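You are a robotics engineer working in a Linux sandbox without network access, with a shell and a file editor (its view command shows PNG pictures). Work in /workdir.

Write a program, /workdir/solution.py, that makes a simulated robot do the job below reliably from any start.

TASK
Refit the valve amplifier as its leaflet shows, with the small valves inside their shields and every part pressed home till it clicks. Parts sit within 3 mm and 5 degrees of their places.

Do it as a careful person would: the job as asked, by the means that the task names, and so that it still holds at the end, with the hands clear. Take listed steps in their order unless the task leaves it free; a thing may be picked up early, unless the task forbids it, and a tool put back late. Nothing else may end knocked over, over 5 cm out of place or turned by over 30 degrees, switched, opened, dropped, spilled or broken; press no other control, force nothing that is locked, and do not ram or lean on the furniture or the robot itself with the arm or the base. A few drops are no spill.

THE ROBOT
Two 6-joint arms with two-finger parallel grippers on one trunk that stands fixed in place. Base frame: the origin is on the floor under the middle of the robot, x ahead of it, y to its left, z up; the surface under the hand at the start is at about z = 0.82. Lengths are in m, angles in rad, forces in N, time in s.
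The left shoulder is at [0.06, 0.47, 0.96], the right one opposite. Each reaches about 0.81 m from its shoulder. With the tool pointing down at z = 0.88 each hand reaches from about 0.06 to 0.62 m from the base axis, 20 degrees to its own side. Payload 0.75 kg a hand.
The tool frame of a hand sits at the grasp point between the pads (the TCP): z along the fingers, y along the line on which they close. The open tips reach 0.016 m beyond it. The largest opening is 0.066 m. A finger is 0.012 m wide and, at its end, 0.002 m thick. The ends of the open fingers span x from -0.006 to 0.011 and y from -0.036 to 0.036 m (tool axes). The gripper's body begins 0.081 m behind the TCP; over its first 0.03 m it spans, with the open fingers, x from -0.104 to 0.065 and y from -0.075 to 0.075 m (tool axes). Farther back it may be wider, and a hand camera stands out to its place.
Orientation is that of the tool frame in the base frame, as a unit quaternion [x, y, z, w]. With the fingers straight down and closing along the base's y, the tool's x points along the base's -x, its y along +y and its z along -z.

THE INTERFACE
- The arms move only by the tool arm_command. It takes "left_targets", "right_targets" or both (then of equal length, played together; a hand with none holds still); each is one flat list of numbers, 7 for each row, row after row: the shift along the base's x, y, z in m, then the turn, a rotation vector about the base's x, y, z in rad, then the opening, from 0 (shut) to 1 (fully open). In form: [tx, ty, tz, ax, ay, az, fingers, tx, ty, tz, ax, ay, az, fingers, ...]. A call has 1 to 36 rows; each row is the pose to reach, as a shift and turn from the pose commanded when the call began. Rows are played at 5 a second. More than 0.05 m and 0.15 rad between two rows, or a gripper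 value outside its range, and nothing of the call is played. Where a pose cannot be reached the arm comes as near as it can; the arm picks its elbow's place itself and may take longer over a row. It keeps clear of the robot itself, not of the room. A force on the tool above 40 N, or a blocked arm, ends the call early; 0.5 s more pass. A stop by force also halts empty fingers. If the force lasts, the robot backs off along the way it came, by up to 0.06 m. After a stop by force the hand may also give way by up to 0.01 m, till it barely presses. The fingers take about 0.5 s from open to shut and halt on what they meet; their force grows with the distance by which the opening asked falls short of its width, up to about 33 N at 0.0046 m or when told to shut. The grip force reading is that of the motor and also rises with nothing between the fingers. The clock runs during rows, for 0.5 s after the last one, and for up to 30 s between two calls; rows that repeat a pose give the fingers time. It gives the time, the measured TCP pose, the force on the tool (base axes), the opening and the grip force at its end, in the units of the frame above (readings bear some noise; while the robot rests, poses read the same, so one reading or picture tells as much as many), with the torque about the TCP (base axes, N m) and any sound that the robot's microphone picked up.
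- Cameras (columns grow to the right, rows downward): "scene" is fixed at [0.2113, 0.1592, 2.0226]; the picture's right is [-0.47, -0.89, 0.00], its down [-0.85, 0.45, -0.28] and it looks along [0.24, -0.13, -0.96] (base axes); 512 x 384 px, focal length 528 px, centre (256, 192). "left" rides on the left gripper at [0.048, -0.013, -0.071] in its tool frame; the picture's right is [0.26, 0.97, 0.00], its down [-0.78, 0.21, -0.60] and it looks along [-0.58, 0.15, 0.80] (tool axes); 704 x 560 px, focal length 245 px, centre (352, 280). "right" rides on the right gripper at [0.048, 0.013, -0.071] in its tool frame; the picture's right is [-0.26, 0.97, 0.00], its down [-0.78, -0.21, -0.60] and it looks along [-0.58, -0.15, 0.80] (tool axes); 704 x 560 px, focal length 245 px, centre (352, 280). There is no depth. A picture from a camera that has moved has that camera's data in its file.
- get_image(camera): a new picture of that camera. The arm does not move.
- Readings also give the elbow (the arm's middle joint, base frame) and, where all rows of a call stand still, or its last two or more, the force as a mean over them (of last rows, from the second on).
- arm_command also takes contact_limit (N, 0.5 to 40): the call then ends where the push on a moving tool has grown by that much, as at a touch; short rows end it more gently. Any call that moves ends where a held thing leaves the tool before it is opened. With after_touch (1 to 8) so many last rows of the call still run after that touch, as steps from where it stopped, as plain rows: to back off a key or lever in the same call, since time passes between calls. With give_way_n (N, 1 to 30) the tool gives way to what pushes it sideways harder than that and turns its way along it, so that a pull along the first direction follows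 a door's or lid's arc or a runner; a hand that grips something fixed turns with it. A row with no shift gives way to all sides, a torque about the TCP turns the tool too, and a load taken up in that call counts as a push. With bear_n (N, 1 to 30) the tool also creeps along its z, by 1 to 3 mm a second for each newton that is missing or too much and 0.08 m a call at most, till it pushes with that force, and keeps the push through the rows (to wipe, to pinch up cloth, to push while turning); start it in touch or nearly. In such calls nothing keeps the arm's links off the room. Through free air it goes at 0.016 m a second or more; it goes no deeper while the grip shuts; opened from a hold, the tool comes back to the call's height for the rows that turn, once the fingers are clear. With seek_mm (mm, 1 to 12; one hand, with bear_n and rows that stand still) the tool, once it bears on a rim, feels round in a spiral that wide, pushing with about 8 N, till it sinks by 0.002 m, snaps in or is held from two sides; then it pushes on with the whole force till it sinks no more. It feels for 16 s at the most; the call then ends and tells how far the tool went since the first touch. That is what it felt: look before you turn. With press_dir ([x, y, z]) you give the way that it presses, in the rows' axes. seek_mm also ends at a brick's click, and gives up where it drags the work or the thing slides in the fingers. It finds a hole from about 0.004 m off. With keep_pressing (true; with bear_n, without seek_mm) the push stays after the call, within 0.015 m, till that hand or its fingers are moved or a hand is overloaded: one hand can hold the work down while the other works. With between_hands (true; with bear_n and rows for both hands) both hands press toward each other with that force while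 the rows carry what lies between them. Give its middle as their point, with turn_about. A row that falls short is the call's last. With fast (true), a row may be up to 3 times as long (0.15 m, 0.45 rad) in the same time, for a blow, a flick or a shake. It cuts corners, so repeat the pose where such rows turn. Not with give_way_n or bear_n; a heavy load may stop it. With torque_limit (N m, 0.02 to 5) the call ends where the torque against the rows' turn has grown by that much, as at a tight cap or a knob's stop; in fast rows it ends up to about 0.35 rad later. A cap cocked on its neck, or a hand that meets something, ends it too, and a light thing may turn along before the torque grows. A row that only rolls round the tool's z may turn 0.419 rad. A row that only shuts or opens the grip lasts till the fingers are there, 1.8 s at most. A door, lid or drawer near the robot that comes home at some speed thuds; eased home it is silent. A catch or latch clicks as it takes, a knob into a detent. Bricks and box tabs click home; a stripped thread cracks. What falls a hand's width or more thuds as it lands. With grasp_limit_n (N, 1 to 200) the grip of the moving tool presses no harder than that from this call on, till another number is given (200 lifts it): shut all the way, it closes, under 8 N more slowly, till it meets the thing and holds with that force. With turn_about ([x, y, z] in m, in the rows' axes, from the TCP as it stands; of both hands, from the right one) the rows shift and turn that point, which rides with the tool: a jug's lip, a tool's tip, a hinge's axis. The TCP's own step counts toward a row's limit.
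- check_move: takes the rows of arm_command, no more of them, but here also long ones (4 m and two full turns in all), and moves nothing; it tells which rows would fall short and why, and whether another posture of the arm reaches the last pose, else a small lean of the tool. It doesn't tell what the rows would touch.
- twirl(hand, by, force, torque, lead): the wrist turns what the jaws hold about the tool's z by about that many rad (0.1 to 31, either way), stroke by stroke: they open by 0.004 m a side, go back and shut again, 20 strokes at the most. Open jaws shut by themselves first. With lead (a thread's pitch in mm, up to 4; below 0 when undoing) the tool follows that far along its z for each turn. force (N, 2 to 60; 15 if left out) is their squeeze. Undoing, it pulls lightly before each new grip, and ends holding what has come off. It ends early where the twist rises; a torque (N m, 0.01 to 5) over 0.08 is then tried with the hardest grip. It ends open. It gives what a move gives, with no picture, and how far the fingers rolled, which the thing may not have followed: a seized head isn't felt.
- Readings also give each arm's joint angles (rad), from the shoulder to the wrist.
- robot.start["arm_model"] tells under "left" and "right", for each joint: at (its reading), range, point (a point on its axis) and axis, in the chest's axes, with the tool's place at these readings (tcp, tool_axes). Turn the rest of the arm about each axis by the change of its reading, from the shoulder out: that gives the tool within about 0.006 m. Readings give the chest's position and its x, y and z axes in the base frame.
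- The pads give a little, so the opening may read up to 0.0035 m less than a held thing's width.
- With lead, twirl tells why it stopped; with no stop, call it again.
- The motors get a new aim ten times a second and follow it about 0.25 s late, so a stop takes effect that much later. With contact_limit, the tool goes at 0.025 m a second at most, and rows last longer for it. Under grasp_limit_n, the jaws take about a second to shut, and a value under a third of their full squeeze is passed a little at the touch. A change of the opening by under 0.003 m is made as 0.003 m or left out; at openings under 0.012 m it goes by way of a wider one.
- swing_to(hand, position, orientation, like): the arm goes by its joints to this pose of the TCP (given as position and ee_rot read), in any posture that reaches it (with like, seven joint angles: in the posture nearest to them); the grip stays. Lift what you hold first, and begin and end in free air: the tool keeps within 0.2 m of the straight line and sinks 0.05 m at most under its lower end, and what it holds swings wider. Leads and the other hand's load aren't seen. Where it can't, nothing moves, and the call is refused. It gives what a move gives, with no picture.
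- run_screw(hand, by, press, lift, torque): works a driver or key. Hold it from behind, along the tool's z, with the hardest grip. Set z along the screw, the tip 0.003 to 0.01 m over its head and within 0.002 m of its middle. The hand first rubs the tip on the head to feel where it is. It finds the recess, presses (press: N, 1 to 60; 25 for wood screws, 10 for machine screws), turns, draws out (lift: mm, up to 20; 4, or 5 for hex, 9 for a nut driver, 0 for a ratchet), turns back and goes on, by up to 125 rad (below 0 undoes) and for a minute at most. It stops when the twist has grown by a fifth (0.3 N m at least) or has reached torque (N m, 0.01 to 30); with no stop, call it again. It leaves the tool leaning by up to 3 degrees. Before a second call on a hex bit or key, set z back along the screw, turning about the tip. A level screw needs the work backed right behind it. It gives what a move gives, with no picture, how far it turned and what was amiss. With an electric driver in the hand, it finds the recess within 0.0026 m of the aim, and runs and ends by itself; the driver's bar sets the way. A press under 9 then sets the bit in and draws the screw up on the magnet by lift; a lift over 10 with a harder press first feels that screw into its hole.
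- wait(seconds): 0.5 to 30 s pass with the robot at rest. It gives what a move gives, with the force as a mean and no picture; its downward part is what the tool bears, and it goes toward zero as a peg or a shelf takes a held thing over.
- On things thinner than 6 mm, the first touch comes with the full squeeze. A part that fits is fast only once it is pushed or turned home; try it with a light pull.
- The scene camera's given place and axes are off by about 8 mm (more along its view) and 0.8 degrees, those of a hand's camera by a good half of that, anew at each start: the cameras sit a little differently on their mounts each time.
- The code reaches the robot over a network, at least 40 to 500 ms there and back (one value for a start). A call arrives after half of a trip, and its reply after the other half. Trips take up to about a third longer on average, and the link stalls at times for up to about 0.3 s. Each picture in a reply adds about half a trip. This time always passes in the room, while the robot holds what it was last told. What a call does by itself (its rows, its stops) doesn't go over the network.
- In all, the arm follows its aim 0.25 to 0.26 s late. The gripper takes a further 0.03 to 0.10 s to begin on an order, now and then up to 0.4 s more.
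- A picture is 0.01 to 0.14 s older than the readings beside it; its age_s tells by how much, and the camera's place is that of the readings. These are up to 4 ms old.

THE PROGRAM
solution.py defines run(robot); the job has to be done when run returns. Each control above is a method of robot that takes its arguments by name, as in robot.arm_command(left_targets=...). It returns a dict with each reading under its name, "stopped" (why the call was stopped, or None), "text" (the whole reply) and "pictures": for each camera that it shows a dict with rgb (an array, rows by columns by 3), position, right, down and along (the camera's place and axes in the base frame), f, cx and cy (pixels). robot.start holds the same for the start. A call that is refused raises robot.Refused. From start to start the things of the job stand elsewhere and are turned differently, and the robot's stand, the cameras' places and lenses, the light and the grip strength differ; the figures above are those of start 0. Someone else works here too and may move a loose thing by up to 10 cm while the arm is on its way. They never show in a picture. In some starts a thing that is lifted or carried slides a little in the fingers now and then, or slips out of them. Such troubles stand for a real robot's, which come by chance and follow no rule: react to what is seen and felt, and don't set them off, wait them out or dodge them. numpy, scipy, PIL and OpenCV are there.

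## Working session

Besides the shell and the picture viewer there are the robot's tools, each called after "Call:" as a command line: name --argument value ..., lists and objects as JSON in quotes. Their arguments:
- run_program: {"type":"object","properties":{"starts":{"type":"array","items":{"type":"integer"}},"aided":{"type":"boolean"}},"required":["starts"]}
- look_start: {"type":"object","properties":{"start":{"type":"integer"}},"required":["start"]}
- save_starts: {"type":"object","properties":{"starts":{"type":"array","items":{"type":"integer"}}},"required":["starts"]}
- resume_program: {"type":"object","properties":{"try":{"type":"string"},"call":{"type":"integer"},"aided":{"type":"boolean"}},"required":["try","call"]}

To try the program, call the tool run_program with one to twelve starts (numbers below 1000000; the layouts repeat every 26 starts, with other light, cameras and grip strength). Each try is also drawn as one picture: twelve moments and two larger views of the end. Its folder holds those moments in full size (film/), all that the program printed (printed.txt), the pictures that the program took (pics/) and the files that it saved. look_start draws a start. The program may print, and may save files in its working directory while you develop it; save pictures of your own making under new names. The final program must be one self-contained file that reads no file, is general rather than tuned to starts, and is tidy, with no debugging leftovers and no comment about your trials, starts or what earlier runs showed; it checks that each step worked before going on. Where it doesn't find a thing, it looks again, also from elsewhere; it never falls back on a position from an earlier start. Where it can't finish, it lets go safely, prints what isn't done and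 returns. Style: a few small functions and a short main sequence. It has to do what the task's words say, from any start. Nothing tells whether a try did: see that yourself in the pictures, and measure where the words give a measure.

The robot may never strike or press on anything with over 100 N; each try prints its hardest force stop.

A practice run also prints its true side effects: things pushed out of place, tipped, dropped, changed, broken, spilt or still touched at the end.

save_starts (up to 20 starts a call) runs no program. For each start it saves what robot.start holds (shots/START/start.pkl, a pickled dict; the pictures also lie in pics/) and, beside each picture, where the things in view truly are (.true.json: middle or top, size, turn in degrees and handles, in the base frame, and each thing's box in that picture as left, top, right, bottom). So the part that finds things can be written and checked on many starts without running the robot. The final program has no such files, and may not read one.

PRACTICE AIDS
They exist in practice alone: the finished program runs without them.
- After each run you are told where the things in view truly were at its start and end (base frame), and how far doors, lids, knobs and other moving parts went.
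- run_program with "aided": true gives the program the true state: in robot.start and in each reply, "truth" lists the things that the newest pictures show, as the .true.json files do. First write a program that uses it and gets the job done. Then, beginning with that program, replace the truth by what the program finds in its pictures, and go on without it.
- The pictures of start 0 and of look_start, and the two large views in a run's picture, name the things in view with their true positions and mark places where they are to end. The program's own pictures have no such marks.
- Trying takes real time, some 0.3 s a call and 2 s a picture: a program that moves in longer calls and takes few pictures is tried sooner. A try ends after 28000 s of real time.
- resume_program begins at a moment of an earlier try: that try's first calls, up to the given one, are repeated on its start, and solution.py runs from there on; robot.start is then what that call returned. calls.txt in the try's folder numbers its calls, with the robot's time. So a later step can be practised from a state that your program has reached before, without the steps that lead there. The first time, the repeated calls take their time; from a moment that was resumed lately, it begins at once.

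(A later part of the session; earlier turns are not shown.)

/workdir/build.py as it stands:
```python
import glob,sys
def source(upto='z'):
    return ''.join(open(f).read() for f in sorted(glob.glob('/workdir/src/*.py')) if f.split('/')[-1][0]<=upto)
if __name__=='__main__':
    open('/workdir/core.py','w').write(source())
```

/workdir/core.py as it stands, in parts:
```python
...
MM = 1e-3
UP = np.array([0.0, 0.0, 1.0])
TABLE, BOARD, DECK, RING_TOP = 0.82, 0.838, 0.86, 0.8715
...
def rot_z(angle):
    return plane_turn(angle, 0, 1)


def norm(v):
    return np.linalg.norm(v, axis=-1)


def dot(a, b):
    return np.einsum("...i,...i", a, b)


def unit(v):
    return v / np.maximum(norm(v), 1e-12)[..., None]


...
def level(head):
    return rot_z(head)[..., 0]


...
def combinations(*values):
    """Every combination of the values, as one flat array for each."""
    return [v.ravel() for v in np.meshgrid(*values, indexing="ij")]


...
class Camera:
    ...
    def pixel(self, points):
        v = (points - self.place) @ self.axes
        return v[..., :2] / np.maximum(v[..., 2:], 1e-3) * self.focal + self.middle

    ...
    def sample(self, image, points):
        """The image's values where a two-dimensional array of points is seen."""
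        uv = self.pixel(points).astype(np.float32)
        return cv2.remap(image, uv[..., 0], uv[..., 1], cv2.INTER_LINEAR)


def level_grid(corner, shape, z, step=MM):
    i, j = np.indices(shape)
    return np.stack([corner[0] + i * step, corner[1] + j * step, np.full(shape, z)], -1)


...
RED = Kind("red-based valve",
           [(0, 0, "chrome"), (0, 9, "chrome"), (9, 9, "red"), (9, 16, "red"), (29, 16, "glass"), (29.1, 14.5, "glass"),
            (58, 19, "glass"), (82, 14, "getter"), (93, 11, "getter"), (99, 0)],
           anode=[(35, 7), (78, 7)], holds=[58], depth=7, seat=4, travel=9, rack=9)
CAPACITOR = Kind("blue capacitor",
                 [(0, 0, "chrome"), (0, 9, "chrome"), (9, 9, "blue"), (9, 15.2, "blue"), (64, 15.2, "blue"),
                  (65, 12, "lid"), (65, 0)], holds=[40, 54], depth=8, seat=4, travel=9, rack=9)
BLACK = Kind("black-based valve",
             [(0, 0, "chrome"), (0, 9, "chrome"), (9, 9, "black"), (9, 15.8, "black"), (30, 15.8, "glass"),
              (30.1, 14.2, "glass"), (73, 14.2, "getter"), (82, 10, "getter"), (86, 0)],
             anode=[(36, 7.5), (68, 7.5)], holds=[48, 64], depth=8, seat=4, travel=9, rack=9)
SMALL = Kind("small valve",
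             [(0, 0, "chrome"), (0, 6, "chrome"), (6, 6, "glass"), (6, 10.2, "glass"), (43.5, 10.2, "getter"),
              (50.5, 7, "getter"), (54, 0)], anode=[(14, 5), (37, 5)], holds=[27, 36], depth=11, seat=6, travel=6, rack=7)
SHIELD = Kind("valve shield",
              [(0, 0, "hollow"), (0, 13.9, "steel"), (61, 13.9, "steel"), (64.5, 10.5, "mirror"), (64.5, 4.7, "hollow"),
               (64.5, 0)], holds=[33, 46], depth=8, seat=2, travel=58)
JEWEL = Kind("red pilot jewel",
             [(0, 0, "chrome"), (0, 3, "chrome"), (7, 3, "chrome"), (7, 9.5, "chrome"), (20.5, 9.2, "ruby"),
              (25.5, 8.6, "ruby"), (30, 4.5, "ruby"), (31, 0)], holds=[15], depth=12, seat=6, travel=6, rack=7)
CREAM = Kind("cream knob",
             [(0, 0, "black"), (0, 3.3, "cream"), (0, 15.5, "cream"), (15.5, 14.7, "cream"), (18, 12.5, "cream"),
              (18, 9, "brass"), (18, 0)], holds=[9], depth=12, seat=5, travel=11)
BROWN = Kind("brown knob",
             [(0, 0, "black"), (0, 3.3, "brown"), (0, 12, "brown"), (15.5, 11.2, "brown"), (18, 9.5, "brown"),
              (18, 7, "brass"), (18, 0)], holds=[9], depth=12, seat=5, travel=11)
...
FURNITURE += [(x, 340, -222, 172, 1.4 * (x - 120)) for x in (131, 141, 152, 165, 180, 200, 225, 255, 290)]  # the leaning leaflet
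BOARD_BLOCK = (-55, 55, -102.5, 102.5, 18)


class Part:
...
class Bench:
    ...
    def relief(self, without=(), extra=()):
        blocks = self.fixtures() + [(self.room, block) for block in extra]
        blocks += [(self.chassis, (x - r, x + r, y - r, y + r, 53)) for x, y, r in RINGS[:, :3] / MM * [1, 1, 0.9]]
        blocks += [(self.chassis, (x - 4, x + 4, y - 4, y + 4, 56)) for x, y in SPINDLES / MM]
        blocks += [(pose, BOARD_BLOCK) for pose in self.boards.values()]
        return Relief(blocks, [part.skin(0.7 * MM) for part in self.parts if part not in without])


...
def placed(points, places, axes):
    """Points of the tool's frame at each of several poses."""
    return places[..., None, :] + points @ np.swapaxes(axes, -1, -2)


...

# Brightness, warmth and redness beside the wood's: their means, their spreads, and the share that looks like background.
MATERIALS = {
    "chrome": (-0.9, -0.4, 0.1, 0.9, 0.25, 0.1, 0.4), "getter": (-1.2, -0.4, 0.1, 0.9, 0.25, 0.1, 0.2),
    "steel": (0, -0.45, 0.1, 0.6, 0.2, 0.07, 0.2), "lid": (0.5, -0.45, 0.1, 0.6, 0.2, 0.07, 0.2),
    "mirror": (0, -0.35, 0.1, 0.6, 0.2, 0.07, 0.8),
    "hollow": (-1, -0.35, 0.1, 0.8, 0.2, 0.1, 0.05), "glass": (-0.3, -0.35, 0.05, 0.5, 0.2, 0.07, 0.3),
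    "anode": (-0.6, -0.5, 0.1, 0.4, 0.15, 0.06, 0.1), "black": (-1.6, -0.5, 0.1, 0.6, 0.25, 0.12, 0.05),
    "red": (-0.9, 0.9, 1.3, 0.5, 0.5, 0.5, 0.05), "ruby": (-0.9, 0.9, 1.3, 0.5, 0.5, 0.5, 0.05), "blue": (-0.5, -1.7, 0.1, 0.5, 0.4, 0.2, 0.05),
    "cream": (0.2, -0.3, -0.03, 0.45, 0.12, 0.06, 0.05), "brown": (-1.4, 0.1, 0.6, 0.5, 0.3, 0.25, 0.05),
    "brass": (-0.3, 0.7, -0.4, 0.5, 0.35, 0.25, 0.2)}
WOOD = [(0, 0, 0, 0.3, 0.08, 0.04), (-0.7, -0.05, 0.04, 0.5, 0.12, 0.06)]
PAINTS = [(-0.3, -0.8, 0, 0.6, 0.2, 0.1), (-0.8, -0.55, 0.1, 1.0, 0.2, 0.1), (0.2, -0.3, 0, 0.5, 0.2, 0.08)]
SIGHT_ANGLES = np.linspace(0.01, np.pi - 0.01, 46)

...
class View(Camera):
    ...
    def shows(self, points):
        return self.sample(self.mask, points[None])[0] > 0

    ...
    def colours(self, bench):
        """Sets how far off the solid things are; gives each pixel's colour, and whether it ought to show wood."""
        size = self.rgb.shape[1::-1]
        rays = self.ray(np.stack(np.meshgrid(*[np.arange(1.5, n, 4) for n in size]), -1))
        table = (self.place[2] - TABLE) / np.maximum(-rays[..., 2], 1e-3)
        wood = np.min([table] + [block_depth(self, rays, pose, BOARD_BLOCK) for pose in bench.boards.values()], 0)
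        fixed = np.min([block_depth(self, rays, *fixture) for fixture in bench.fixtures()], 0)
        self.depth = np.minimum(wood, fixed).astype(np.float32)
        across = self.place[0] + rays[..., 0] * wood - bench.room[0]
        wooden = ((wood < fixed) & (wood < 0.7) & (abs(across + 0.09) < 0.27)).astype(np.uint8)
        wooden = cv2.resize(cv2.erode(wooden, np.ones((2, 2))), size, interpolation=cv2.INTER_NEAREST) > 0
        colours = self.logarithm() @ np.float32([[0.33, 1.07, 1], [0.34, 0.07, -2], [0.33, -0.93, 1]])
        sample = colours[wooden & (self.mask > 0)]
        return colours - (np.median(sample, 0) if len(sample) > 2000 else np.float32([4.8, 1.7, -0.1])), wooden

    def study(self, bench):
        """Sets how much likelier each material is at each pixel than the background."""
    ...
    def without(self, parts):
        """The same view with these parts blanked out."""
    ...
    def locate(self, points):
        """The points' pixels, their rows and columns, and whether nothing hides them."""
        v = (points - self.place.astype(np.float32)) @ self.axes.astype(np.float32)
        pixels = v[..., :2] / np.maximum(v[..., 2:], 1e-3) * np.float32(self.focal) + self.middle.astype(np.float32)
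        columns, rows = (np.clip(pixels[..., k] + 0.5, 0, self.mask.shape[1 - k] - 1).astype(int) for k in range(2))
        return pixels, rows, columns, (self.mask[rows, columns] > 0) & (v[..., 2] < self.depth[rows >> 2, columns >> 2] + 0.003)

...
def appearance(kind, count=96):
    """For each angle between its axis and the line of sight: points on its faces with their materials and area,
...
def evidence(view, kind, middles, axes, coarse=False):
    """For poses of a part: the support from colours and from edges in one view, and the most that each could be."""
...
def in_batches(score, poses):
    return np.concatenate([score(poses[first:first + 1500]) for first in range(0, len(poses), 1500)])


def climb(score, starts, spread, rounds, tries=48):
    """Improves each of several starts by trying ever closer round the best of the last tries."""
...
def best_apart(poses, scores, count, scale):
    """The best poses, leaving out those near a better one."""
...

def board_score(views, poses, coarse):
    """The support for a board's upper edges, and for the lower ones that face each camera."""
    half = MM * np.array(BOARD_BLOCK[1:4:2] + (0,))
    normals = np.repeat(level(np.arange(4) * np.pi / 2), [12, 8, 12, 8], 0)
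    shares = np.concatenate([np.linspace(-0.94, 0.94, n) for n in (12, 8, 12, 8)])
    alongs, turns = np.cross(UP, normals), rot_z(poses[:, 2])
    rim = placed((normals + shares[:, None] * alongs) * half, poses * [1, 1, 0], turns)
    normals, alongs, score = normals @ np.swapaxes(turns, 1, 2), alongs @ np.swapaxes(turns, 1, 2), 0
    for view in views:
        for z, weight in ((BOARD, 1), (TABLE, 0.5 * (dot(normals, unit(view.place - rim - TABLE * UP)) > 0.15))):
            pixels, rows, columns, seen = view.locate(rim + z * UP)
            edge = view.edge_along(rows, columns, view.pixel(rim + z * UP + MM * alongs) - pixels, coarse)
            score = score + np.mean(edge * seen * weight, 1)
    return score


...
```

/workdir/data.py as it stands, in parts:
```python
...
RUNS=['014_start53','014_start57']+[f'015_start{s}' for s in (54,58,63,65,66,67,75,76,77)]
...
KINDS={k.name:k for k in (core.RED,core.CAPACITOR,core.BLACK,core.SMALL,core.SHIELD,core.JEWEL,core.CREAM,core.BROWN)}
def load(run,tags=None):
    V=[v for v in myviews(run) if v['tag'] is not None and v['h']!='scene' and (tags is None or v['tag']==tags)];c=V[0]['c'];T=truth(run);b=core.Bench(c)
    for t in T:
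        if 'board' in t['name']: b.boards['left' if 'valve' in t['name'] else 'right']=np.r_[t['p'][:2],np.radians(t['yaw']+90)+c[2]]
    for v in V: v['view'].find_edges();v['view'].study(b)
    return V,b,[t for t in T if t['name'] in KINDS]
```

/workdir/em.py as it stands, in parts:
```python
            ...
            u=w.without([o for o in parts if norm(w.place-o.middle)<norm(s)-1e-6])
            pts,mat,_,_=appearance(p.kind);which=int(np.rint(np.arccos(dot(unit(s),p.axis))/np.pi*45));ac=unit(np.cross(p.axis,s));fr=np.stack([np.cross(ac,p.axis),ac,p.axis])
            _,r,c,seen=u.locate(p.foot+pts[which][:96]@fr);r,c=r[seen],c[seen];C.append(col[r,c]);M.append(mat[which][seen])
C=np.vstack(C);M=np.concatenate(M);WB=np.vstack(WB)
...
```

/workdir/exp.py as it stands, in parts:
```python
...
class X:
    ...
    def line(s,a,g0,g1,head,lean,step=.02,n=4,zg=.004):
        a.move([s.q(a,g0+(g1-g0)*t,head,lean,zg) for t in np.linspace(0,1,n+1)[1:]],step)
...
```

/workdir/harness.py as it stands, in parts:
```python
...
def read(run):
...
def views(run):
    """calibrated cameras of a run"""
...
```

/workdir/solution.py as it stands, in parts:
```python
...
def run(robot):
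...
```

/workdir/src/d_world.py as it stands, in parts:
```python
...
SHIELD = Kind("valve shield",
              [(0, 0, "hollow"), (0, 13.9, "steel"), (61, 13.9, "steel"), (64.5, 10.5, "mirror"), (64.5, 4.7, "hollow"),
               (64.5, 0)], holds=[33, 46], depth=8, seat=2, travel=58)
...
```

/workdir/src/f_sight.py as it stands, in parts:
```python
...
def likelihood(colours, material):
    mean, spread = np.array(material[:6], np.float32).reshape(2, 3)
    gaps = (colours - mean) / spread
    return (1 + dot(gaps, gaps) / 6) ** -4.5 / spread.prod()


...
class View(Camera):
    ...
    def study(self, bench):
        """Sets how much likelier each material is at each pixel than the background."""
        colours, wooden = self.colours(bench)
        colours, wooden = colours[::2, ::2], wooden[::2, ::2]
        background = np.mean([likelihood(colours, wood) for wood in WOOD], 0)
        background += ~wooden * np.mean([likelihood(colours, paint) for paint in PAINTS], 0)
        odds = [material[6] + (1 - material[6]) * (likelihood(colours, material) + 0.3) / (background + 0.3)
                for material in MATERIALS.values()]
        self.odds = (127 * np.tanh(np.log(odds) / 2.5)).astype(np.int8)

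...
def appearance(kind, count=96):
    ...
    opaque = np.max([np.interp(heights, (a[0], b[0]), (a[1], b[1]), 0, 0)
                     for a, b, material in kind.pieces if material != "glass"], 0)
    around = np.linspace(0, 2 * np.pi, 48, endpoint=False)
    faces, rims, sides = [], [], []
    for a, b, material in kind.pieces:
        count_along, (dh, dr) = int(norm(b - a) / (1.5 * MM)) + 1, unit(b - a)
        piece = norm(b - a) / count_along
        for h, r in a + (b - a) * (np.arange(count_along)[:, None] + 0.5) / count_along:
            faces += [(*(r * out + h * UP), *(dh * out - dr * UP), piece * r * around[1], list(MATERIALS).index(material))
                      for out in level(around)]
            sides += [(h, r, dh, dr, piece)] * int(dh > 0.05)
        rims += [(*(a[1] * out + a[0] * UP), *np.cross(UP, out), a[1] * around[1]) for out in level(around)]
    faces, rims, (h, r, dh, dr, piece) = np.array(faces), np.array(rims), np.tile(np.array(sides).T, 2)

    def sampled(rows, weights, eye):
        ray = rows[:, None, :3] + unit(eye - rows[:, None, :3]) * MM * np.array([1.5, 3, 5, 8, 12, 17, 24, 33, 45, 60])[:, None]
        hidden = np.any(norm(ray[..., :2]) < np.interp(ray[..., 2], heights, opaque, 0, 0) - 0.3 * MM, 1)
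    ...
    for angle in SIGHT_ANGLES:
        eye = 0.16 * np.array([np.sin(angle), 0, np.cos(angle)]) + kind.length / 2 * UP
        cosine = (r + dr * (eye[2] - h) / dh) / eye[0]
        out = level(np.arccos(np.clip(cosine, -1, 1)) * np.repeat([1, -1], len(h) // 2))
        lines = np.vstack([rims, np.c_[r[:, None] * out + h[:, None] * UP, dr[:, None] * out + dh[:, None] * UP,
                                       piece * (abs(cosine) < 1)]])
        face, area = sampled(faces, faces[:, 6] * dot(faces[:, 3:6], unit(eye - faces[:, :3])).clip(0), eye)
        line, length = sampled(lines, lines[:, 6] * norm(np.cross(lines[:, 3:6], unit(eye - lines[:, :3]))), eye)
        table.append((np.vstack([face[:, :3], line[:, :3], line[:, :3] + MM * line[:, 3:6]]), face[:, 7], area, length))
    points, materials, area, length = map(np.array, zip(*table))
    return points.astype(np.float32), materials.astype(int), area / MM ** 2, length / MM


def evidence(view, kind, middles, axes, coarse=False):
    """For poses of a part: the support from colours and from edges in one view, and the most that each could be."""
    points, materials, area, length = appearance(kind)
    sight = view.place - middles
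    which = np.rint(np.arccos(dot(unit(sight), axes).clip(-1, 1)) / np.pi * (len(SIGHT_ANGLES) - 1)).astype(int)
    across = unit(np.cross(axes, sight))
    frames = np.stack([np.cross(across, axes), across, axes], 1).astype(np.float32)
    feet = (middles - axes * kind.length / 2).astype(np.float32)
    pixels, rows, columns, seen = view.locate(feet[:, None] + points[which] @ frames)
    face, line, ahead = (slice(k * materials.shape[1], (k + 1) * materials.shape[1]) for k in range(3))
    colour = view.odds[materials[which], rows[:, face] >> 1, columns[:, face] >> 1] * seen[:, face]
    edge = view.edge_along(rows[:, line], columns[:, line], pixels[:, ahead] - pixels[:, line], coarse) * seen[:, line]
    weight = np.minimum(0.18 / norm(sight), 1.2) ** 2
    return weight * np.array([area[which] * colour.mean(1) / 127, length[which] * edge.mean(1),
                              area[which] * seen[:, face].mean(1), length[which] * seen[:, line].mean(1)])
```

```bash
cd /workdir && python - <<'E'
s=open('src/f_sight.py').read()
a=s.index('# Brightness, warmth');b=s.index('SIGHT_ANGLES')
s=s[:a]+'''# Brightness, warmth and redness beside the wood's: their means, their spreads, and the share that looks like background.
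MATERIALS = {
    "chrome": (-0.6, -0.15, 0.06, 0.6, 0.26, 0.09, 0.25), "getter": (-0.95, -0.41, 0.13, 0.7, 0.16, 0.05, 0.18),
    "steel": (0.05, -0.4, 0.13, 0.55, 0.12, 0.04, 0.28), "lid": (0.35, -0.35, 0.15, 0.3, 0.1, 0.04, 0.1),
    "mirror": (0.1, -0.44, 0.15, 0.6, 0.11, 0.04, 0.75), "hollow": (-1.1, -0.54, 0.12, 0.7, 0.2, 0.07, 0.05),
    "glass": (-0.5, -0.32, 0.08, 0.38, 0.13, 0.04, 0.3), "anode": (-0.78, -0.38, 0.08, 0.33, 0.13, 0.04, 0.06),
    "black": (-1.7, -0.35, 0.06, 0.45, 0.22, 0.1, 0.06), "red": (-1.45, 0.44, 0.58, 0.45, 0.2, 0.22, 0.05),
    "ruby": (-1.0, 0.77, 1.36, 0.45, 0.38, 0.5, 0.05), "blue": (-1.0, -1.1, 0.32, 0.5, 0.35, 0.08, 0.05),
    "cream": (0.25, -0.18, 0.02, 0.38, 0.07, 0.04, 0.08), "brown": (-1.28, 0.04, 0.33, 0.42, 0.2, 0.13, 0.05),
    "brass": (-0.5, 0.48, -0.35, 0.65, 0.18, 0.13, 0.15)}
WOOD = [(0, 0.03, -0.01, 0.18, 0.06, 0.025), (-0.3, -0.04, 0.02, 0.55, 0.08, 0.035)]
PAINTS = [(-0.7, -0.56, 0.09, 0.55, 0.17, 0.08), (0.3, -0.29, 0.13, 0.28, 0.09, 0.03), (-0.9, -0.4, 0, 0.7, 0.3, 0.2)]
'''+s[b:]
s=s.replace("[4.8, 1.7, -0.1]","[4.93, 1.49, -0.16]")
open('src/f_sight.py','w').write(s)
s=open('src/g_find.py').read()
a=s.index('def board_score')
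s=s[:a]+'''def top_view(views, bench, corner, size):
    """Brightness and yellowness at the boards' height, as the median of the views."""
    grid, layers = level_grid(corner, (size, size), BOARD), []
    for view in views:
        colours = view.sample(view.colours(bench)[0].astype(np.float32), grid)
        layers.append(np.ma.masked_array(colours, np.dstack([~view.locate(grid)[3]] * 3)))
    brightness, warmth, redness = np.moveaxis(np.ma.median(np.ma.stack(layers), 0).filled(np.nan), -1, 0)
    return cv2.GaussianBlur(brightness, (0, 0), 0.8), cv2.GaussianBlur(warmth - 0.22 * brightness - 2 * redness, (0, 0), 1.5)


def find_board(views, bench, holes, middle):
    """The pose of a board near this place: its top is brighter and yellower than its surroundings and its holes."""
    corner = middle - 0.2
    brightness, yellowness = top_view(views, bench, corner, 400)
    normals = np.repeat(level(np.arange(4) * np.pi / 2), [14, 10, 14, 10], 0)
    shares = np.concatenate([np.linspace(-0.94, 0.94, n) for n in (14, 10, 14, 10)])
    rim = (normals + shares[:, None] * np.cross(UP, normals)) * MM * (BOARD_BLOCK[1], BOARD_BLOCK[3], 0)
    beside = (holes[:, None] + 0.02 * level(np.arange(0.8, 6, 1.57))).reshape(-1, 3)

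    def step(image, high, low, poses, scale):
        cells = (placed(np.vstack([high, low]), poses * [1, 1, 0], rot_z(poses[:, 2]))[..., :2] - corner) / MM
        values = cv2.remap(image, *cells.T[::-1].astype(np.float32), cv2.INTER_LINEAR, borderValue=np.nan)
        return np.nansum(np.tanh((values[:len(high)] - values[len(high):]) / scale), 0)

    def score(gap, tint):
        return lambda poses: (step(brightness, rim - gap * normals, rim + gap * normals, poses, 0.15)
                              + step(brightness, beside, np.repeat(holes, 4, 0), poses, 0.5)
                              + tint * step(yellowness, rim - 2 * gap * normals, rim + 2 * gap * normals, poses, 0.1))

    shifts = np.arange(-0.125, 0.126, 0.005)
    poses = np.r_[middle, 0] + np.array(combinations(shifts, shifts, np.arange(-0.8, 0.8, 0.05))).T
    poses = best_apart(poses, in_batches(score(4 * MM, 0.5), poses), 12, [0.012, 0.012, 0.12])
    poses = climb(score(2 * MM, 0.5), poses, [0.003, 0.003, 0.03], 6)
    return climb(score(MM, 0), poses[[np.argmax(score(2 * MM, 0.5)(poses))]], [0.002, 0.002, 0.01], 6, 120)[0]


def likeness(views, kind, poses, coarse=False):
    """How well the views bear out poses (middle and axis) of a part: from 0.3 on it is plainly there."""
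    sums = np.zeros((4, len(poses)))
    for view in views:
        inside = np.all(abs(view.pixel(poses[:, :3]) - view.middle) < view.middle + 30, 1)
        inside &= norm(poses[:, :3] - view.place) < 0.5
        if inside.any():
            sums[:, inside] += evidence(view, kind, poses[inside, :3], unit(poses[inside, 3:]), coarse)
    colour, edge, area, length = sums
    area_once, length_once = (np.mean(values) for values in appearance(kind)[2:])
    share = 0.6 if coarse else 0.35
    return share * colour / (area + area_once) + (1 - share) * 1.8 * edge / (length + length_once)


def fit(views, kind, poses, spreads):
    """The best of these poses after improving each, and its likeness."""
    rough, fine = (functools.partial(likeness, views, kind, coarse=coarse) for coarse in (True, False))
    poses = climb(fine, climb(rough, poses, spreads, 3), 0.5 * np.asarray(spreads), 5)
    scores = fine(poses)
    return poses[np.argmax(scores)], scores.max()


def part_at(kind, pose):
    return Part(kind, pose[:3] - unit(pose[3:]) * kind.length / 2, unit(pose[3:]))


def resting_poses(views, kind, ground, places):
    """The likelier of the ways in which a part could stand or lie at these places."""
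    materials = np.unique([list(MATERIALS).index(material) for _, _, material in kind.pieces])
    surface, poses = ground.height(places), []
    ways = [(kind.length / 2, [UP, -UP]), (kind.radius, level(np.arange(16) * np.pi / 8))]
    for height, axes in ways + [(kind.length / 2 - kind.rack, [UP])] * (kind.rack > 0):
        middles, odds, count = np.c_[places, surface + height], 0, 0.5
        for view in views:
            _, rows, columns, seen = view.locate(middles)
            seen = seen * np.minimum(0.18 / norm(middles - view.place), 1) ** 2
            odds, count = odds + seen * view.odds[materials[:, None], rows >> 1, columns >> 1].max(0), count + seen
        free = (surface < DECK + MM) & ((height >= kind.length / 2) | (len(axes) > 1) | (abs(surface - BOARD) < MM))
        best = middles[np.argsort(-odds / count * free)[:200]]
        poses += [np.c_[best, np.tile(axis, (len(best), 1))] for axis in axes]
    return np.vstack(poses)


def search(views, kind, ground, places):
    """The likeliest part of a kind at any of these places, and its likeness."""
    poses = resting_poses(views, kind, ground, places)
    scores = in_batches(functools.partial(likeness, views, kind, coarse=True), poses)
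    poses = best_apart(poses, scores, 8, [0.009, 0.009, 0.004, 0.6, 0.6, 0.6])
    lying = abs(poses[:, 5:]) < 0.5
    poses = np.vstack([poses, poses[lying[:, 0]] * [1, 1, 1, -1, -1, -1]])
    lying = abs(poses[:, 5:]) < 0.5
    pose, score = fit(views, kind, poses, np.where(lying, [0.003, 0.003, 0, 0.15, 0.15, 0], [0.003, 0.003, 0, 0, 0, 0]))
    leaning, leaning_score = fit(views, kind, np.vstack([pose, poses[:3]]), [0.003] * 3 + [0.25] * 3)
    if leaning_score > score + 0.06:
        pose, score = leaning, leaning_score
    return part_at(kind, pose), score
'''
open('src/g_find.py','w').write(s)
s=open('src/d_world.py').read()
s=s.replace("BOARD_BLOCK = (-55, 55, -102.5, 102.5, 18)\n",'''BOARD_BLOCK = (-55, 55, -102.5, 102.5, 18)
BOARD_HOLES = {"left": MM * np.array(combinations([-29, 29], [-72, 0, 72], [0])).T, "right": MM * np.array([[27, -76, 0]])}
''')
open('src/d_world.py','w').write(s)
E
python build.py; cat > tsearch.py <<'E'
from data import *
from core import *
import sys
ORDER=[CAPACITOR,RED,JEWEL,BLACK,BLACK,SHIELD,SHIELD,BROWN,BROWN,SMALL,SMALL,CREAM]
def one(run):
    V,b,T=load(run,'survey');B=dict(b.boards);b.boards={};t0=time.time();o=run[-2:]+' boards '
    W=[v['view'] for v in V]
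    for h,s in(('left',1),('right',-1)):
        b.boards[h]=p=find_board([v['view'] for v in V if v['h']==h],b,BOARD_HOLES[h],b.room[:2]+[-.03,.3*s]);o+=str((p-B[h])*[1000,1000,57]) if h in B else ''
    for w in W: w.study(b)
    places=b.room[:2]+np.array(combinations(np.arange(-.3,.2,.005),np.arange(-.56,.56,.005))).T;R=[];t1=time.time()
    for k in ORDER:
        p,s=search(W,k,b.relief(),places);b.parts.append(p);W=[w.without([p]) for w in W]
        t=min([t for t in T if t['name']==k.name],key=lambda t:norm(t['p']-p.middle));e=(p.middle-t['p'])*1000;tilt=np.degrees(np.arccos(p.axis[2]))
        R.append(dict(t,mid=p.middle,axis=p.axis,s=s,e=e,h='left' if t['p'][1]>b.room[1] else 'right'))
        if norm(e)>2.5 or abs(tilt-t['tilt'])>6 or s<.3: o+=f"\n   {k.name} {e} tilt {tilt:.0f}/{t['tilt']} s {s:.2f}"
    F=[search(W,k,b.relief(),places)[1] for k in KINDS.values()] if 'false' in sys.argv else []
    print(o,'\n ',np.array([r['s'] for r in R]),np.array(F),round(t1-t0),round(time.time()-t1),flush=True)
    return R
if __name__=='__main__':
    import multiprocessing
    R=dict(zip(RUNS,multiprocessing.Pool(2).map(one,RUNS,1)));pickle.dump(R,open('v/found.pkl','wb'))
    for n in KINDS:
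        e=np.array([r['e'] for x in R.values() for r in x if r['name']==n and norm(r['e'])<5]);print(n,e.mean(0),e.std(0))
E
time python tsearch.py false
```

```text
53 boards [0.55 0.01 0.49][-3.22  0.51  0.31]
   red-based valve [0.06 0.81 0.5 ] tilt 0/0 s 0.28
   red pilot jewel [-113.31  633.19  -10.5 ] tilt 180/0 s 0.21
   valve shield [-44.44  29.55  39.9 ] tilt 90/90 s 0.13
   brown knob [-2.05  2.53 -0.  ] tilt 0/0 s 0.43
   small valve [2.02 2.76 0.2 ] tilt 90/90 s 0.30
   small valve [ 117.97 -434.17    0.2 ] tilt 90/90 s 0.17
   cream knob [-1.44  2.22 -0.  ] tilt 0/0 s 0.37 
  [0.51 0.28 0.21 0.35 0.34 0.39 0.13 0.43 0.39 0.3  0.17 0.37] [0.05 0.14 0.05 0.22 0.12 0.22 0.11 0.06] 3 26
57 boards [-0.96  0.62 -0.3 ][-0.51  0.34  0.22]
   red-based valve [0.29 0.02 0.5 ] tilt 0/0 s 0.29
   red pilot jewel [-55.87 565.06   7.5 ] tilt 180/0 s 0.27
   small valve [-0.82 -0.02 -0.  ] tilt 0/0 s 0.28
   small valve [-0.78  0.32 -0.  ] tilt 0/0 s 0.28
   cream knob [0.36 0.37 1.68] tilt 139/140 s 0.24 
  [0.52 0.29 0.27 0.32 0.33 0.37 0.34 0.46 0.42 0.28 0.28 0.24] [0.08 0.14 0.12 0.17 0.14 0.25 0.12 0.07] 3 28
54 boards [-2.24  0.14  0.01][-1.96 -0.27  0.23]
   red-based valve [-1.7  -0.04  0.5 ] tilt 0/0 s 0.26
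   red pilot jewel [-128.59  563.28    7.5 ] tilt 180/0 s 0.26
   black-based valve [  45.05 -482.1   -18.2 ] tilt 90/0 s 0.17
   valve shield [ 56.55 457.48  12.9 ] tilt 90/89 s 0.19
   small valve [0.46 3.05 0.2 ] tilt 90/90 s 0.30
   small valve [-0.63  0.77 -0.  ] tilt 0/0 s 0.23 
  [0.58 0.26 0.26 0.32 0.17 0.34 0.19 0.49 0.41 0.3  0.23 0.4 ] [0.06 0.12 0.32 0.19 0.19 0.25 0.21 0.18] 3 28
58 boards [-1.45  1.49  0.07][-2.39 -0.15 -0.62]
   red pilot jewel [-51.4  770.25   6.5 ] tilt 180/90 s 0.23
   black-based valve [0.09 3.46 0.8 ] tilt 90/92 s 0.36
   black-based valve [-1.09  2.28 -0.  ] tilt 0/0 s 0.34
   valve shield [-1.88  1.61 -2.52] tilt 91/90 s 0.42
   brown knob [-1.2   2.01 -2.23] tilt 2/0 s 0.49
   brown knob [-0.88  1.24 -2.38] tilt 3/0 s 0.45
   small valve [-0.54  1.07 -0.  ] tilt 0/0 s 0.27
   cream knob [-1.14  1.47  0.5 ] tilt 90/86 s 0.27 
  [0.49 0.33 0.23 0.36 0.34 0.39 0.42 0.49 0.45 0.34 0.27 0.27] [0.11 0.16 0.16 0.18 0.11 0.24 0.16 0.09] 3 27
63 boards [ 0.41 -0.13 -0.97][-0.58  0.08 -0.45]
   red pilot jewel [-110.82  634.11   24.5 ] tilt 180/90 s 0.28
   valve shield [-77.97 624.53 -36.1 ] tilt 90/0 s 0.22
   brown knob [-2.97  0.88 -0.  ] tilt 180/180 s 0.46
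   small valve [  58.77 -511.44    7.  ] tilt 180/0 s 0.19 
  [0.57 0.34 0.28 0.37 0.35 0.39 0.22 0.46 0.43 0.3  0.19 0.4 ] [0.1  0.14 0.14 0.2  0.11 0.25 0.09 0.08] 3 27
65 boards [-0.72  0.68 -0.4 ][-1.39  2.04 -0.87]
   red-based valve [-0.44 -0.33  0.5 ] tilt 0/0 s 0.26
   red pilot jewel [-0.43  8.51 -0.09] tilt 53/0 s 0.29
   black-based valve [ 0.44  0.76 -0.  ] tilt 0/0 s 0.28
   valve shield [-1.37  2.91 -0.1 ] tilt 90/90 s 0.37
   valve shield [-1.72  2.92 -0.1 ] tilt 90/89 s 0.32
   brown knob [-1.32  2.29 -0.  ] tilt 0/0 s 0.47
   brown knob [-2.13  2.97 -0.  ] tilt 180/180 s 0.43
   small valve [ 251.65 -527.8     1.6 ] tilt 90/0 s 0.13
   small valve [  -0.85 -467.66  -27.8 ] tilt 90/0 s 0.13
   cream knob [117.63 546.59   6.5 ] tilt 90/180 s 0.18 
  [0.55 0.26 0.29 0.31 0.28 0.37 0.32 0.47 0.43 0.13 0.13 0.18] [0.05 0.14 0.12 0.18 0.13 0.15 0.15 0.09] 3 30
66 boards [-2.29 -0.12 -0.25][-0.96  1.08 -0.3 ]
   red pilot jewel [-131.12  555.3   -10.5 ] tilt 180/0 s 0.24
   valve shield [-0.6   0.95  0.25] tilt 0/0 s 0.27
   small valve [  74.45 -427.92  -27.8 ] tilt 90/0 s 0.22
   small valve [-0.34 -0.01 -0.  ] tilt 0/0 s 0.29
   cream knob [1.08 0.1  3.01] tilt 86/89 s 0.32 
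  [0.49 0.31 0.24 0.32 0.31 0.37 0.27 0.59 0.54 0.22 0.29 0.32] [0.11 0.17 0.14 0.28 0.15 0.36 0.12 0.12] 3 29
67 boards [-0.72  0.22 -0.06][-1.   -0.26 -0.43]
   red pilot jewel [-41.5  563.51   7.5 ] tilt 180/0 s 0.24
   black-based valve [-1.23  0.9  -0.  ] tilt 0/0 s 0.28
   black-based valve [  25.18 -499.82  -18.2 ] tilt 90/0 s 0.17
   valve shield [-0.12 -0.15  0.25] tilt 0/0 s 0.29
   valve shield [-107.18  487.67  -41.82] tilt 97/0 s 0.25
   small valve [  92.65 -427.16    0.2 ] tilt 90/90 s 0.21
   small valve [  55.1  -426.72    0.2 ] tilt 90/90 s 0.20 
  [0.51 0.32 0.24 0.28 0.17 0.29 0.25 0.47 0.41 0.21 0.2  0.35] [0.15 0.18 0.33 0.25 0.17 0.3  0.14 0.09] 3 27
75 boards [-2.73  0.27  0.1 ][-2.94  0.15  0.59]
   blue capacitor [-2.31 -1.19  0.5 ] tilt 0/0 s 0.52
   red pilot jewel [  3.69 632.81  24.5 ] tilt 180/90 s 0.31
   black-based valve [-2.59 -0.42 -0.  ] tilt 0/0 s 0.35
   black-based valve [-1.95  0.38 -0.  ] tilt 0/0 s 0.29
   brown knob [-2.48  1.77 -0.  ] tilt 180/180 s 0.47
   cream knob [-0.71  1.71  0.5 ] tilt 90/86 s 0.29 
  [0.52 0.31 0.31 0.35 0.29 0.46 0.44 0.48 0.47 0.32 0.3  0.29] [0.1  0.16 0.1  0.16 0.1  0.31 0.07 0.08] 3 25
76 boards [-2.21  0.52 -0.09][-2.66 -0.18 -0.02]
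   red pilot jewel [-100.67  559.51    7.5 ] tilt 180/0 s 0.32
   black-based valve [  56.68 -365.93  -36.2 ] tilt 90/0 s 0.21
   valve shield [-143.85  361.     36.25] tilt 180/90 s 0.30
   valve shield [ 1.53  1.65 -0.1 ] tilt 90/90 s 0.21
   small valve [-1.02  0.36 -0.  ] tilt 0/0 s 0.29 
  [0.59 0.33 0.32 0.32 0.21 0.3  0.21 0.48 0.47 0.36 0.29 0.38] [0.11 0.15 0.15 0.2  0.11 0.25 0.13 0.06] 3 27
77 boards [-1.48 -0.21 -0.6 ][-0.88 -0.28  0.25]
   red-based valve [-1.19 -0.48  0.5 ] tilt 0/0 s 0.29
   red pilot jewel [-123.65  547.36    7.5 ] tilt 180/0 s 0.26
   valve shield [ 0.05  0.22 -0.1 ] tilt 90/90 s 0.28
   valve shield [-0.35  0.98  0.25] tilt 0/0 s 0.26
   small valve [-0.29  0.01 -0.  ] tilt 0/0 s 0.28 
  [0.57 0.29 0.26 0.33 0.34 0.28 0.26 0.52 0.5  0.31 0.28 0.38] [0.16 0.12 0.15 0.17 0.11 0.28 0.14 0.06] 3 28
red-based valve [-0.83  0.05  0.5 ] [0.68 0.5  0.  ]
blue capacitor [-0.93  0.61 -0.02] [0.49 0.82 0.86]
black-based valve [-0.79  0.79  0.08] [0.76 0.89 0.25]
small valve [-0.21  0.64  0.07] [1.12 1.25 0.09]
valve shield [-0.81  1.04 -0.18] [0.88 0.92 0.6 ]
red pilot jewel nan nan
cream knob [-0.41  1.18  0.62] [0.76 0.72 0.94]
brown knob [-1.09  1.35 -0.21] [0.83 0.68 0.66]/workdir/tsearch.py:24: RuntimeWarning: Mean of empty slice.
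  e=np.array([r['e'] for x in R.values() for r in x if r['name']==n and norm(r['e'])<5]);print(n,e.mean(0),e.std(0))
numpy/_core/_methods.py:144: RuntimeWarning: invalid value encountered in scalar divide
  ret = ret.dtype.type(ret / rcount)
numpy/_core/_methods.py:222: RuntimeWarning: Degrees of freedom <= 0 for slice
  ret = _var(a, axis=axis, dtype=dtype, out=out, ddof=ddof,
numpy/_core/_methods.py:180: RuntimeWarning: invalid value encountered in divide
  arrmean = um.true_divide(arrmean, div, out=arrmean,
numpy/_core/_methods.py:214: RuntimeWarning: invalid value encountered in scalar divide
  ret = ret.dtype.type(ret / rcount)

real	3m14.297s
user	5m46.892s
sys	0m1.246s
```

```bash
cd /workdir && cat > t.py <<'E'
from data import *
from core import *
F=pickle.load(open('v/fits.pkl','rb'));R={}
for run in RUNS:
    V,b,T=load(run,'survey');W=[v['view'] for v in V]
    for t in F[run]:
        k=KINDS[t['name']];P=np.r_[t['mid'],t['axis']][None];e=sum(evidence(w,k,P[:,:3],P[:,3:]) for w in W if w.shows(P[:,:3])[0] and norm(w.place-t['mid'])<.5)[:,0]
        R.setdefault(k.name,[]).append((likeness(W,k,P)[0],e[0]/e[2],e[1]/e[3],e[2]/np.mean(appearance(k)[2])))
for k,v in R.items():
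    print(k);print(np.percentile(v,[0,10,50,90],0).T.tolist().__repr__()[:0],np.percentile(v,[0,10,50,90],0).T.ravel())
E
python t.py
```

```text
red-based valve
 [0.26 0.26 0.3  0.33 0.31 0.33 0.48 0.53 0.15 0.16 0.17 0.19 3.56 3.59 3.99 4.82]
blue capacitor
 [0.47 0.48 0.54 0.59 0.63 0.67 0.77 0.82 0.33 0.33 0.38 0.41 2.35 2.36 3.37 3.8 ]
black-based valve
 [0.27 0.29 0.34 0.39 0.3  0.46 0.57 0.69 0.15 0.16 0.2  0.24 2.55 2.95 3.45 3.95]
small valve
 [0.21 0.23 0.28 0.37 0.1  0.25 0.49 0.81 0.11 0.14 0.16 0.18 3.31 3.38 4.01 4.75]
valve shield
 [0.12 0.22 0.32 0.43 0.01 0.11 0.6  0.67 0.07 0.13 0.23 0.27 1.61 2.3  4.11 5.13]
red pilot jewel
 [0.23 0.24 0.29 0.34 0.27 0.34 0.39 0.52 0.13 0.15 0.19 0.25 2.89 2.97 3.26 3.74]
cream knob
 [0.23 0.25 0.35 0.39 0.34 0.35 0.47 0.53 0.16 0.19 0.25 0.27 1.3  1.83 3.3  4.52]
brown knob
 [0.39 0.4  0.47 0.54 0.54 0.71 0.78 0.84 0.21 0.23 0.28 0.33 2.4  2.69 3.78 4.51]
```

```bash
cd /workdir && python - <<'E'
s=open('src/d_world.py').read()
s=s.replace('(64.5, 10.5, "mirror")','(64.5, 10.5, "steel")')
open('src/d_world.py','w').write(s)
s=open('src/f_sight.py').read()
s=s.replace('''"mirror": (0.1, -0.44, 0.15, 0.6, 0.11, 0.04, 0.75)''','''"mirror": (-0.3, -0.1, 0.04, 0.4, 0.11, 0.04, 0.5)''')
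s=s.replace('''WOOD = [''','''CODES = {material: code for code, material in enumerate(MATERIALS)}
WOOD = [''')
s=s.replace("list(MATERIALS).index(material))","CODES[material])")
s=s.replace('''        odds = [material[6] + (1 - material[6]) * (likelihood(colours, material) + 0.3) / (background + 0.3)
                for material in MATERIALS.values()]
        self.odds = (127 * np.tanh(np.log(odds) / 2.5)).astype(np.int8)''','''        self.odds = np.zeros((len(MATERIALS),) + wooden.shape, np.int8)
        for code, material in enumerate(MATERIALS.values()):
            odds = material[6] + (1 - material[6]) * (likelihood(colours, material) + 0.3) / (background + 0.3)
            telling = wooden | (abs(material[2]) > 0.2)
            self.odds[code] = 127 * np.tanh(np.log(np.where(telling, odds, np.minimum(odds, 1.5))) / 2.5)''')
s=s.replace('''        table.append((np.vstack([face[:, :3], line[:, :3], line[:, :3] + MM * line[:, 3:6]]), face[:, 7], area, length))
    points, materials, area, length = map(np.array, zip(*table))
    return points.astype(np.float32), materials.astype(int), area / MM ** 2, length / MM''','''        ray, shiny = unit(face[:, :3] - eye), np.isin(face[:, 7], [CODES["steel"], CODES["chrome"]])
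        reflected = (ray - 2 * dot(ray, face[:, 3:6])[:, None] * face[:, 3:6]) * shiny[:, None]
        table.append((np.vstack([face[:, :3], line[:, :3], line[:, :3] + MM * line[:, 3:6]]), reflected, face[:, 7], area, length))
    points, reflected, materials, area, length = map(np.array, zip(*table))
    return points.astype(np.float32), reflected.astype(np.float32), materials.astype(int), area / MM ** 2, length / MM''')
s=s.replace("points, materials, area, length = appearance(kind)","points, reflected, materials, area, length = appearance(kind)")
s=s.replace('''    colour = view.odds[materials[which], rows''','''    materials = np.where((reflected[which] @ frames[..., 2:])[..., 0] < 0, CODES["mirror"], materials[which])
    colour = view.odds[materials, rows''')
open('src/f_sight.py','w').write(s)
s=open('src/g_find.py').read()
s=s.replace("appearance(kind)[2:]","appearance(kind)[3:]")
a=s.index('def resting_poses');b=s.index('def search')
s=s[:a]+'''def resting_poses(views, kind, ground, places):
    """The likelier of the ways in which a part could stand or lie at these places."""
    codes = np.array([CODES[m] for a, b, m in kind.pieces if max(a[1], b[1]) > 0.005 and m not in ("chrome", "glass")])
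    surface, poses = ground.height(places), []
    ways = [(kind.length / 2, kind.length / 2 - 0.004, [UP, -UP], surface < DECK + MM),
            (kind.radius, 0, level(np.arange(16) * np.pi / 8), surface < DECK + MM),
            (kind.length / 2 - kind.rack, kind.length / 2 - 0.004, [UP], (abs(surface - BOARD) < MM) & (kind.rack > 0))]
    for height, above, axes, free in ways:
        middles, odds, count = np.c_[places, surface + height][free], 0, 0.5
        for view in views:
            _, rows, columns, seen = view.locate(middles + above * UP)
            seen = seen * np.minimum(0.18 / norm(middles - view.place), 1) ** 2
            odds, count = odds + seen * view.odds[codes[:, None], rows >> 1, columns >> 1].max(0), count + seen
        best = middles[np.argsort(-odds / count)[:250 if len(axes) > 2 else 600]]
        poses += [np.c_[best, np.tile(axis, (len(best), 1))] for axis in axes]
    return np.vstack(poses)


'''+s[b:]
open('src/g_find.py','w').write(s)
s=open('em.py').read()
s=s.replace("pts,mat,_,_=appearance","pts,refl,mat,_,_=appearance").replace("M.append(mat[which][seen])","M.append(np.where(refl[which]@fr[:,2]<0,CODES['mirror'],mat[which])[seen])")
open('em.py','w').write(s)
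s=open('tsearch.py').read()
s=s.replace(".T;R=[]",".T;places=places[b.relief().height(places)<BOARD+MM];R=[]").replace("norm(e)>2.5 or abs(tilt-t['tilt'])>6 or s<.3","norm(e)>4 or abs(tilt-t['tilt'])>6")
open('tsearch.py','w').write(s)
E
python build.py; python em.py | egrep 'chrome|steel|mirror|hollow'
```

```text
"chrome": (-0.6, -0.37, 0.12, 0.51, 0.14, 0.06, 0.02), 1229
"steel": (0.18, -0.41, 0.14, 0.49, 0.08, 0.03, 0.01), 8556
"mirror": (-0.44, -0.11, 0.04, 0.31, 0.17, 0.06, 0.06), 9676
"hollow": (-1.11, -0.54, 0.12, 0.64, 0.18, 0.06, 0.05), 687
```

```bash
cd /workdir && python - <<'E'
s=open('src/f_sight.py').read()
s=s.replace("(-0.6, -0.15, 0.06, 0.6, 0.26, 0.09, 0.25)","(-0.6, -0.35, 0.11, 0.65, 0.17, 0.07, 0.2)").replace("(0.05, -0.4, 0.13, 0.55, 0.12, 0.04, 0.28)","(0.15, -0.41, 0.14, 0.55, 0.11, 0.04, 0.1)").replace("(-0.3, -0.1, 0.04, 0.4, 0.11, 0.04, 0.5)","(-0.44, -0.12, 0.04, 0.38, 0.17, 0.06, 0.4)")
open('src/f_sight.py','w').write(s)
E
python build.py; time python tsearch.py false 2>&1 | grep -v -i warn
```

```text
53 boards [0.55 0.01 0.49][-3.22  0.51  0.31]
   valve shield [-70.78 442.57  -0.1 ] tilt 90/90 s 0.15
   small valve [ 111.84 -437.88    0.2 ] tilt 90/90 s 0.15 
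  [0.51 0.26 0.23 0.33 0.31 0.4  0.15 0.43 0.39 0.15 0.21 0.37] [0.05 0.14 0.06 0.11 0.18 0.08 0.12 0.07] 3 29
57 boards [-0.96  0.62 -0.3 ][-0.51  0.34  0.22]
   cream knob [-3.63 -2.81 -8.  ] tilt 180/140 s 0.14 
  [0.51 0.28 0.26 0.37 0.29 0.4  0.36 0.46 0.42 0.28 0.28 0.14] [0.07 0.14 0.11 0.17 0.13 0.03 0.12 0.07] 3 29
54 boards [-2.24  0.14  0.01][-1.96 -0.27  0.23] 
  [0.57 0.25 0.26 0.34 0.3  0.39 0.33 0.49 0.43 0.3  0.23 0.4 ] [0.07 0.12 0.08 0.1  0.1  0.1  0.2  0.19] 3 31
58 boards [-1.45  1.49  0.07][-2.39 -0.15 -0.62]
   red pilot jewel [ 33.9  155.06  24.5 ] tilt 180/90 s 0.26 
  [0.48 0.3  0.26 0.36 0.31 0.46 0.43 0.49 0.45 0.38 0.27 0.26] [0.12 0.16 0.16 0.18 0.11 0.31 0.16 0.09] 3 31
63 boards [ 0.41 -0.13 -0.97][-0.58  0.08 -0.45]
   red pilot jewel [-105.75  631.56   24.5 ] tilt 180/90 s 0.27
   black-based valve [ -9.17 194.27 -36.2 ] tilt 90/0 s 0.20
   small valve [  62.44 -460.6   -27.8 ] tilt 90/0 s 0.20 
  [0.56 0.32 0.27 0.33 0.2  0.41 0.35 0.46 0.43 0.3  0.2  0.4 ] [0.18 0.14 0.36 0.2  0.29 0.26 0.1  0.08] 3 29
65 boards [-0.72  0.68 -0.4 ][-1.39  2.04 -0.87]
   small valve [  -1.8  -468.19  -27.8 ] tilt 90/0 s 0.13
   small valve [  94.17 -453.54  -27.8 ] tilt 90/0 s 0.12
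   cream knob [117.36 546.31   6.5 ] tilt 90/180 s 0.17 
  [0.55 0.24 0.26 0.3  0.26 0.39 0.34 0.47 0.43 0.13 0.12 0.17] [0.04 0.14 0.09 0.2  0.06 0.13 0.14 0.1 ] 3 31
66 boards [-2.29 -0.12 -0.25][-0.96  1.08 -0.3 ]
   red pilot jewel [-131.09  555.3   -10.5 ] tilt 180/0 s 0.23
   small valve [  75.92 -429.34  -27.8 ] tilt 90/0 s 0.21 
  [0.48 0.29 0.23 0.31 0.27 0.37 0.34 0.59 0.54 0.21 0.29 0.24] [0.11 0.17 0.16 0.28 0.14 0.37 0.12 0.12] 3 30
67 boards [-0.72  0.22 -0.06][-1.   -0.26 -0.43]
   small valve [  92.82 -427.33    0.2 ] tilt 90/90 s 0.21 
  [0.51 0.29 0.31 0.36 0.28 0.41 0.32 0.47 0.41 0.43 0.21 0.35] [0.07 0.18 0.12 0.2  0.09 0.15 0.14 0.09] 3 31
75 boards [-2.73  0.27  0.1 ][-2.94  0.15  0.59] 
  [0.52 0.3  0.32 0.38 0.28 0.49 0.47 0.48 0.47 0.32 0.3  0.29] [0.06 0.16 0.1  0.15 0.07 0.14 0.09 0.08] 3 28
76 boards [-2.21  0.52 -0.09][-2.66 -0.18 -0.02] 
  [0.58 0.31 0.27 0.41 0.3  0.31 0.3  0.48 0.47 0.36 0.29 0.38] [0.13 0.15 0.16 0.19 0.11 0.21 0.13 0.08] 3 30
77 boards [-1.48 -0.21 -0.6 ][-0.88 -0.28  0.25] 
  [0.56 0.28 0.29 0.35 0.31 0.31 0.31 0.52 0.5  0.3  0.28 0.38] [0.1  0.13 0.15 0.17 0.11 0.05 0.12 0.06] 3 30
red-based valve [-0.77  0.04  0.5 ] [0.71 0.46 0.  ]
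blue capacitor [-0.98  0.61 -0.  ] [0.51 0.82 0.84]
black-based valve [-0.9   0.81  0.08] [0.72 0.83 0.23]
small valve [-0.39  0.47  0.06] [0.93 1.05 0.09]
valve shield [-1.04  0.86 -0.25] [0.66 0.89 0.76]
red pilot jewel [-1.7   1.05  0.5 ] [0.74 0.64 0.  ]
cream knob [-0.69  1.36  0.22] [0.53 0.6  0.25]
brown knob [-1.1   1.36 -0.21] [0.83 0.69 0.66]
real	3m28.845s
user	6m18.571s
sys	0m1.191s
```

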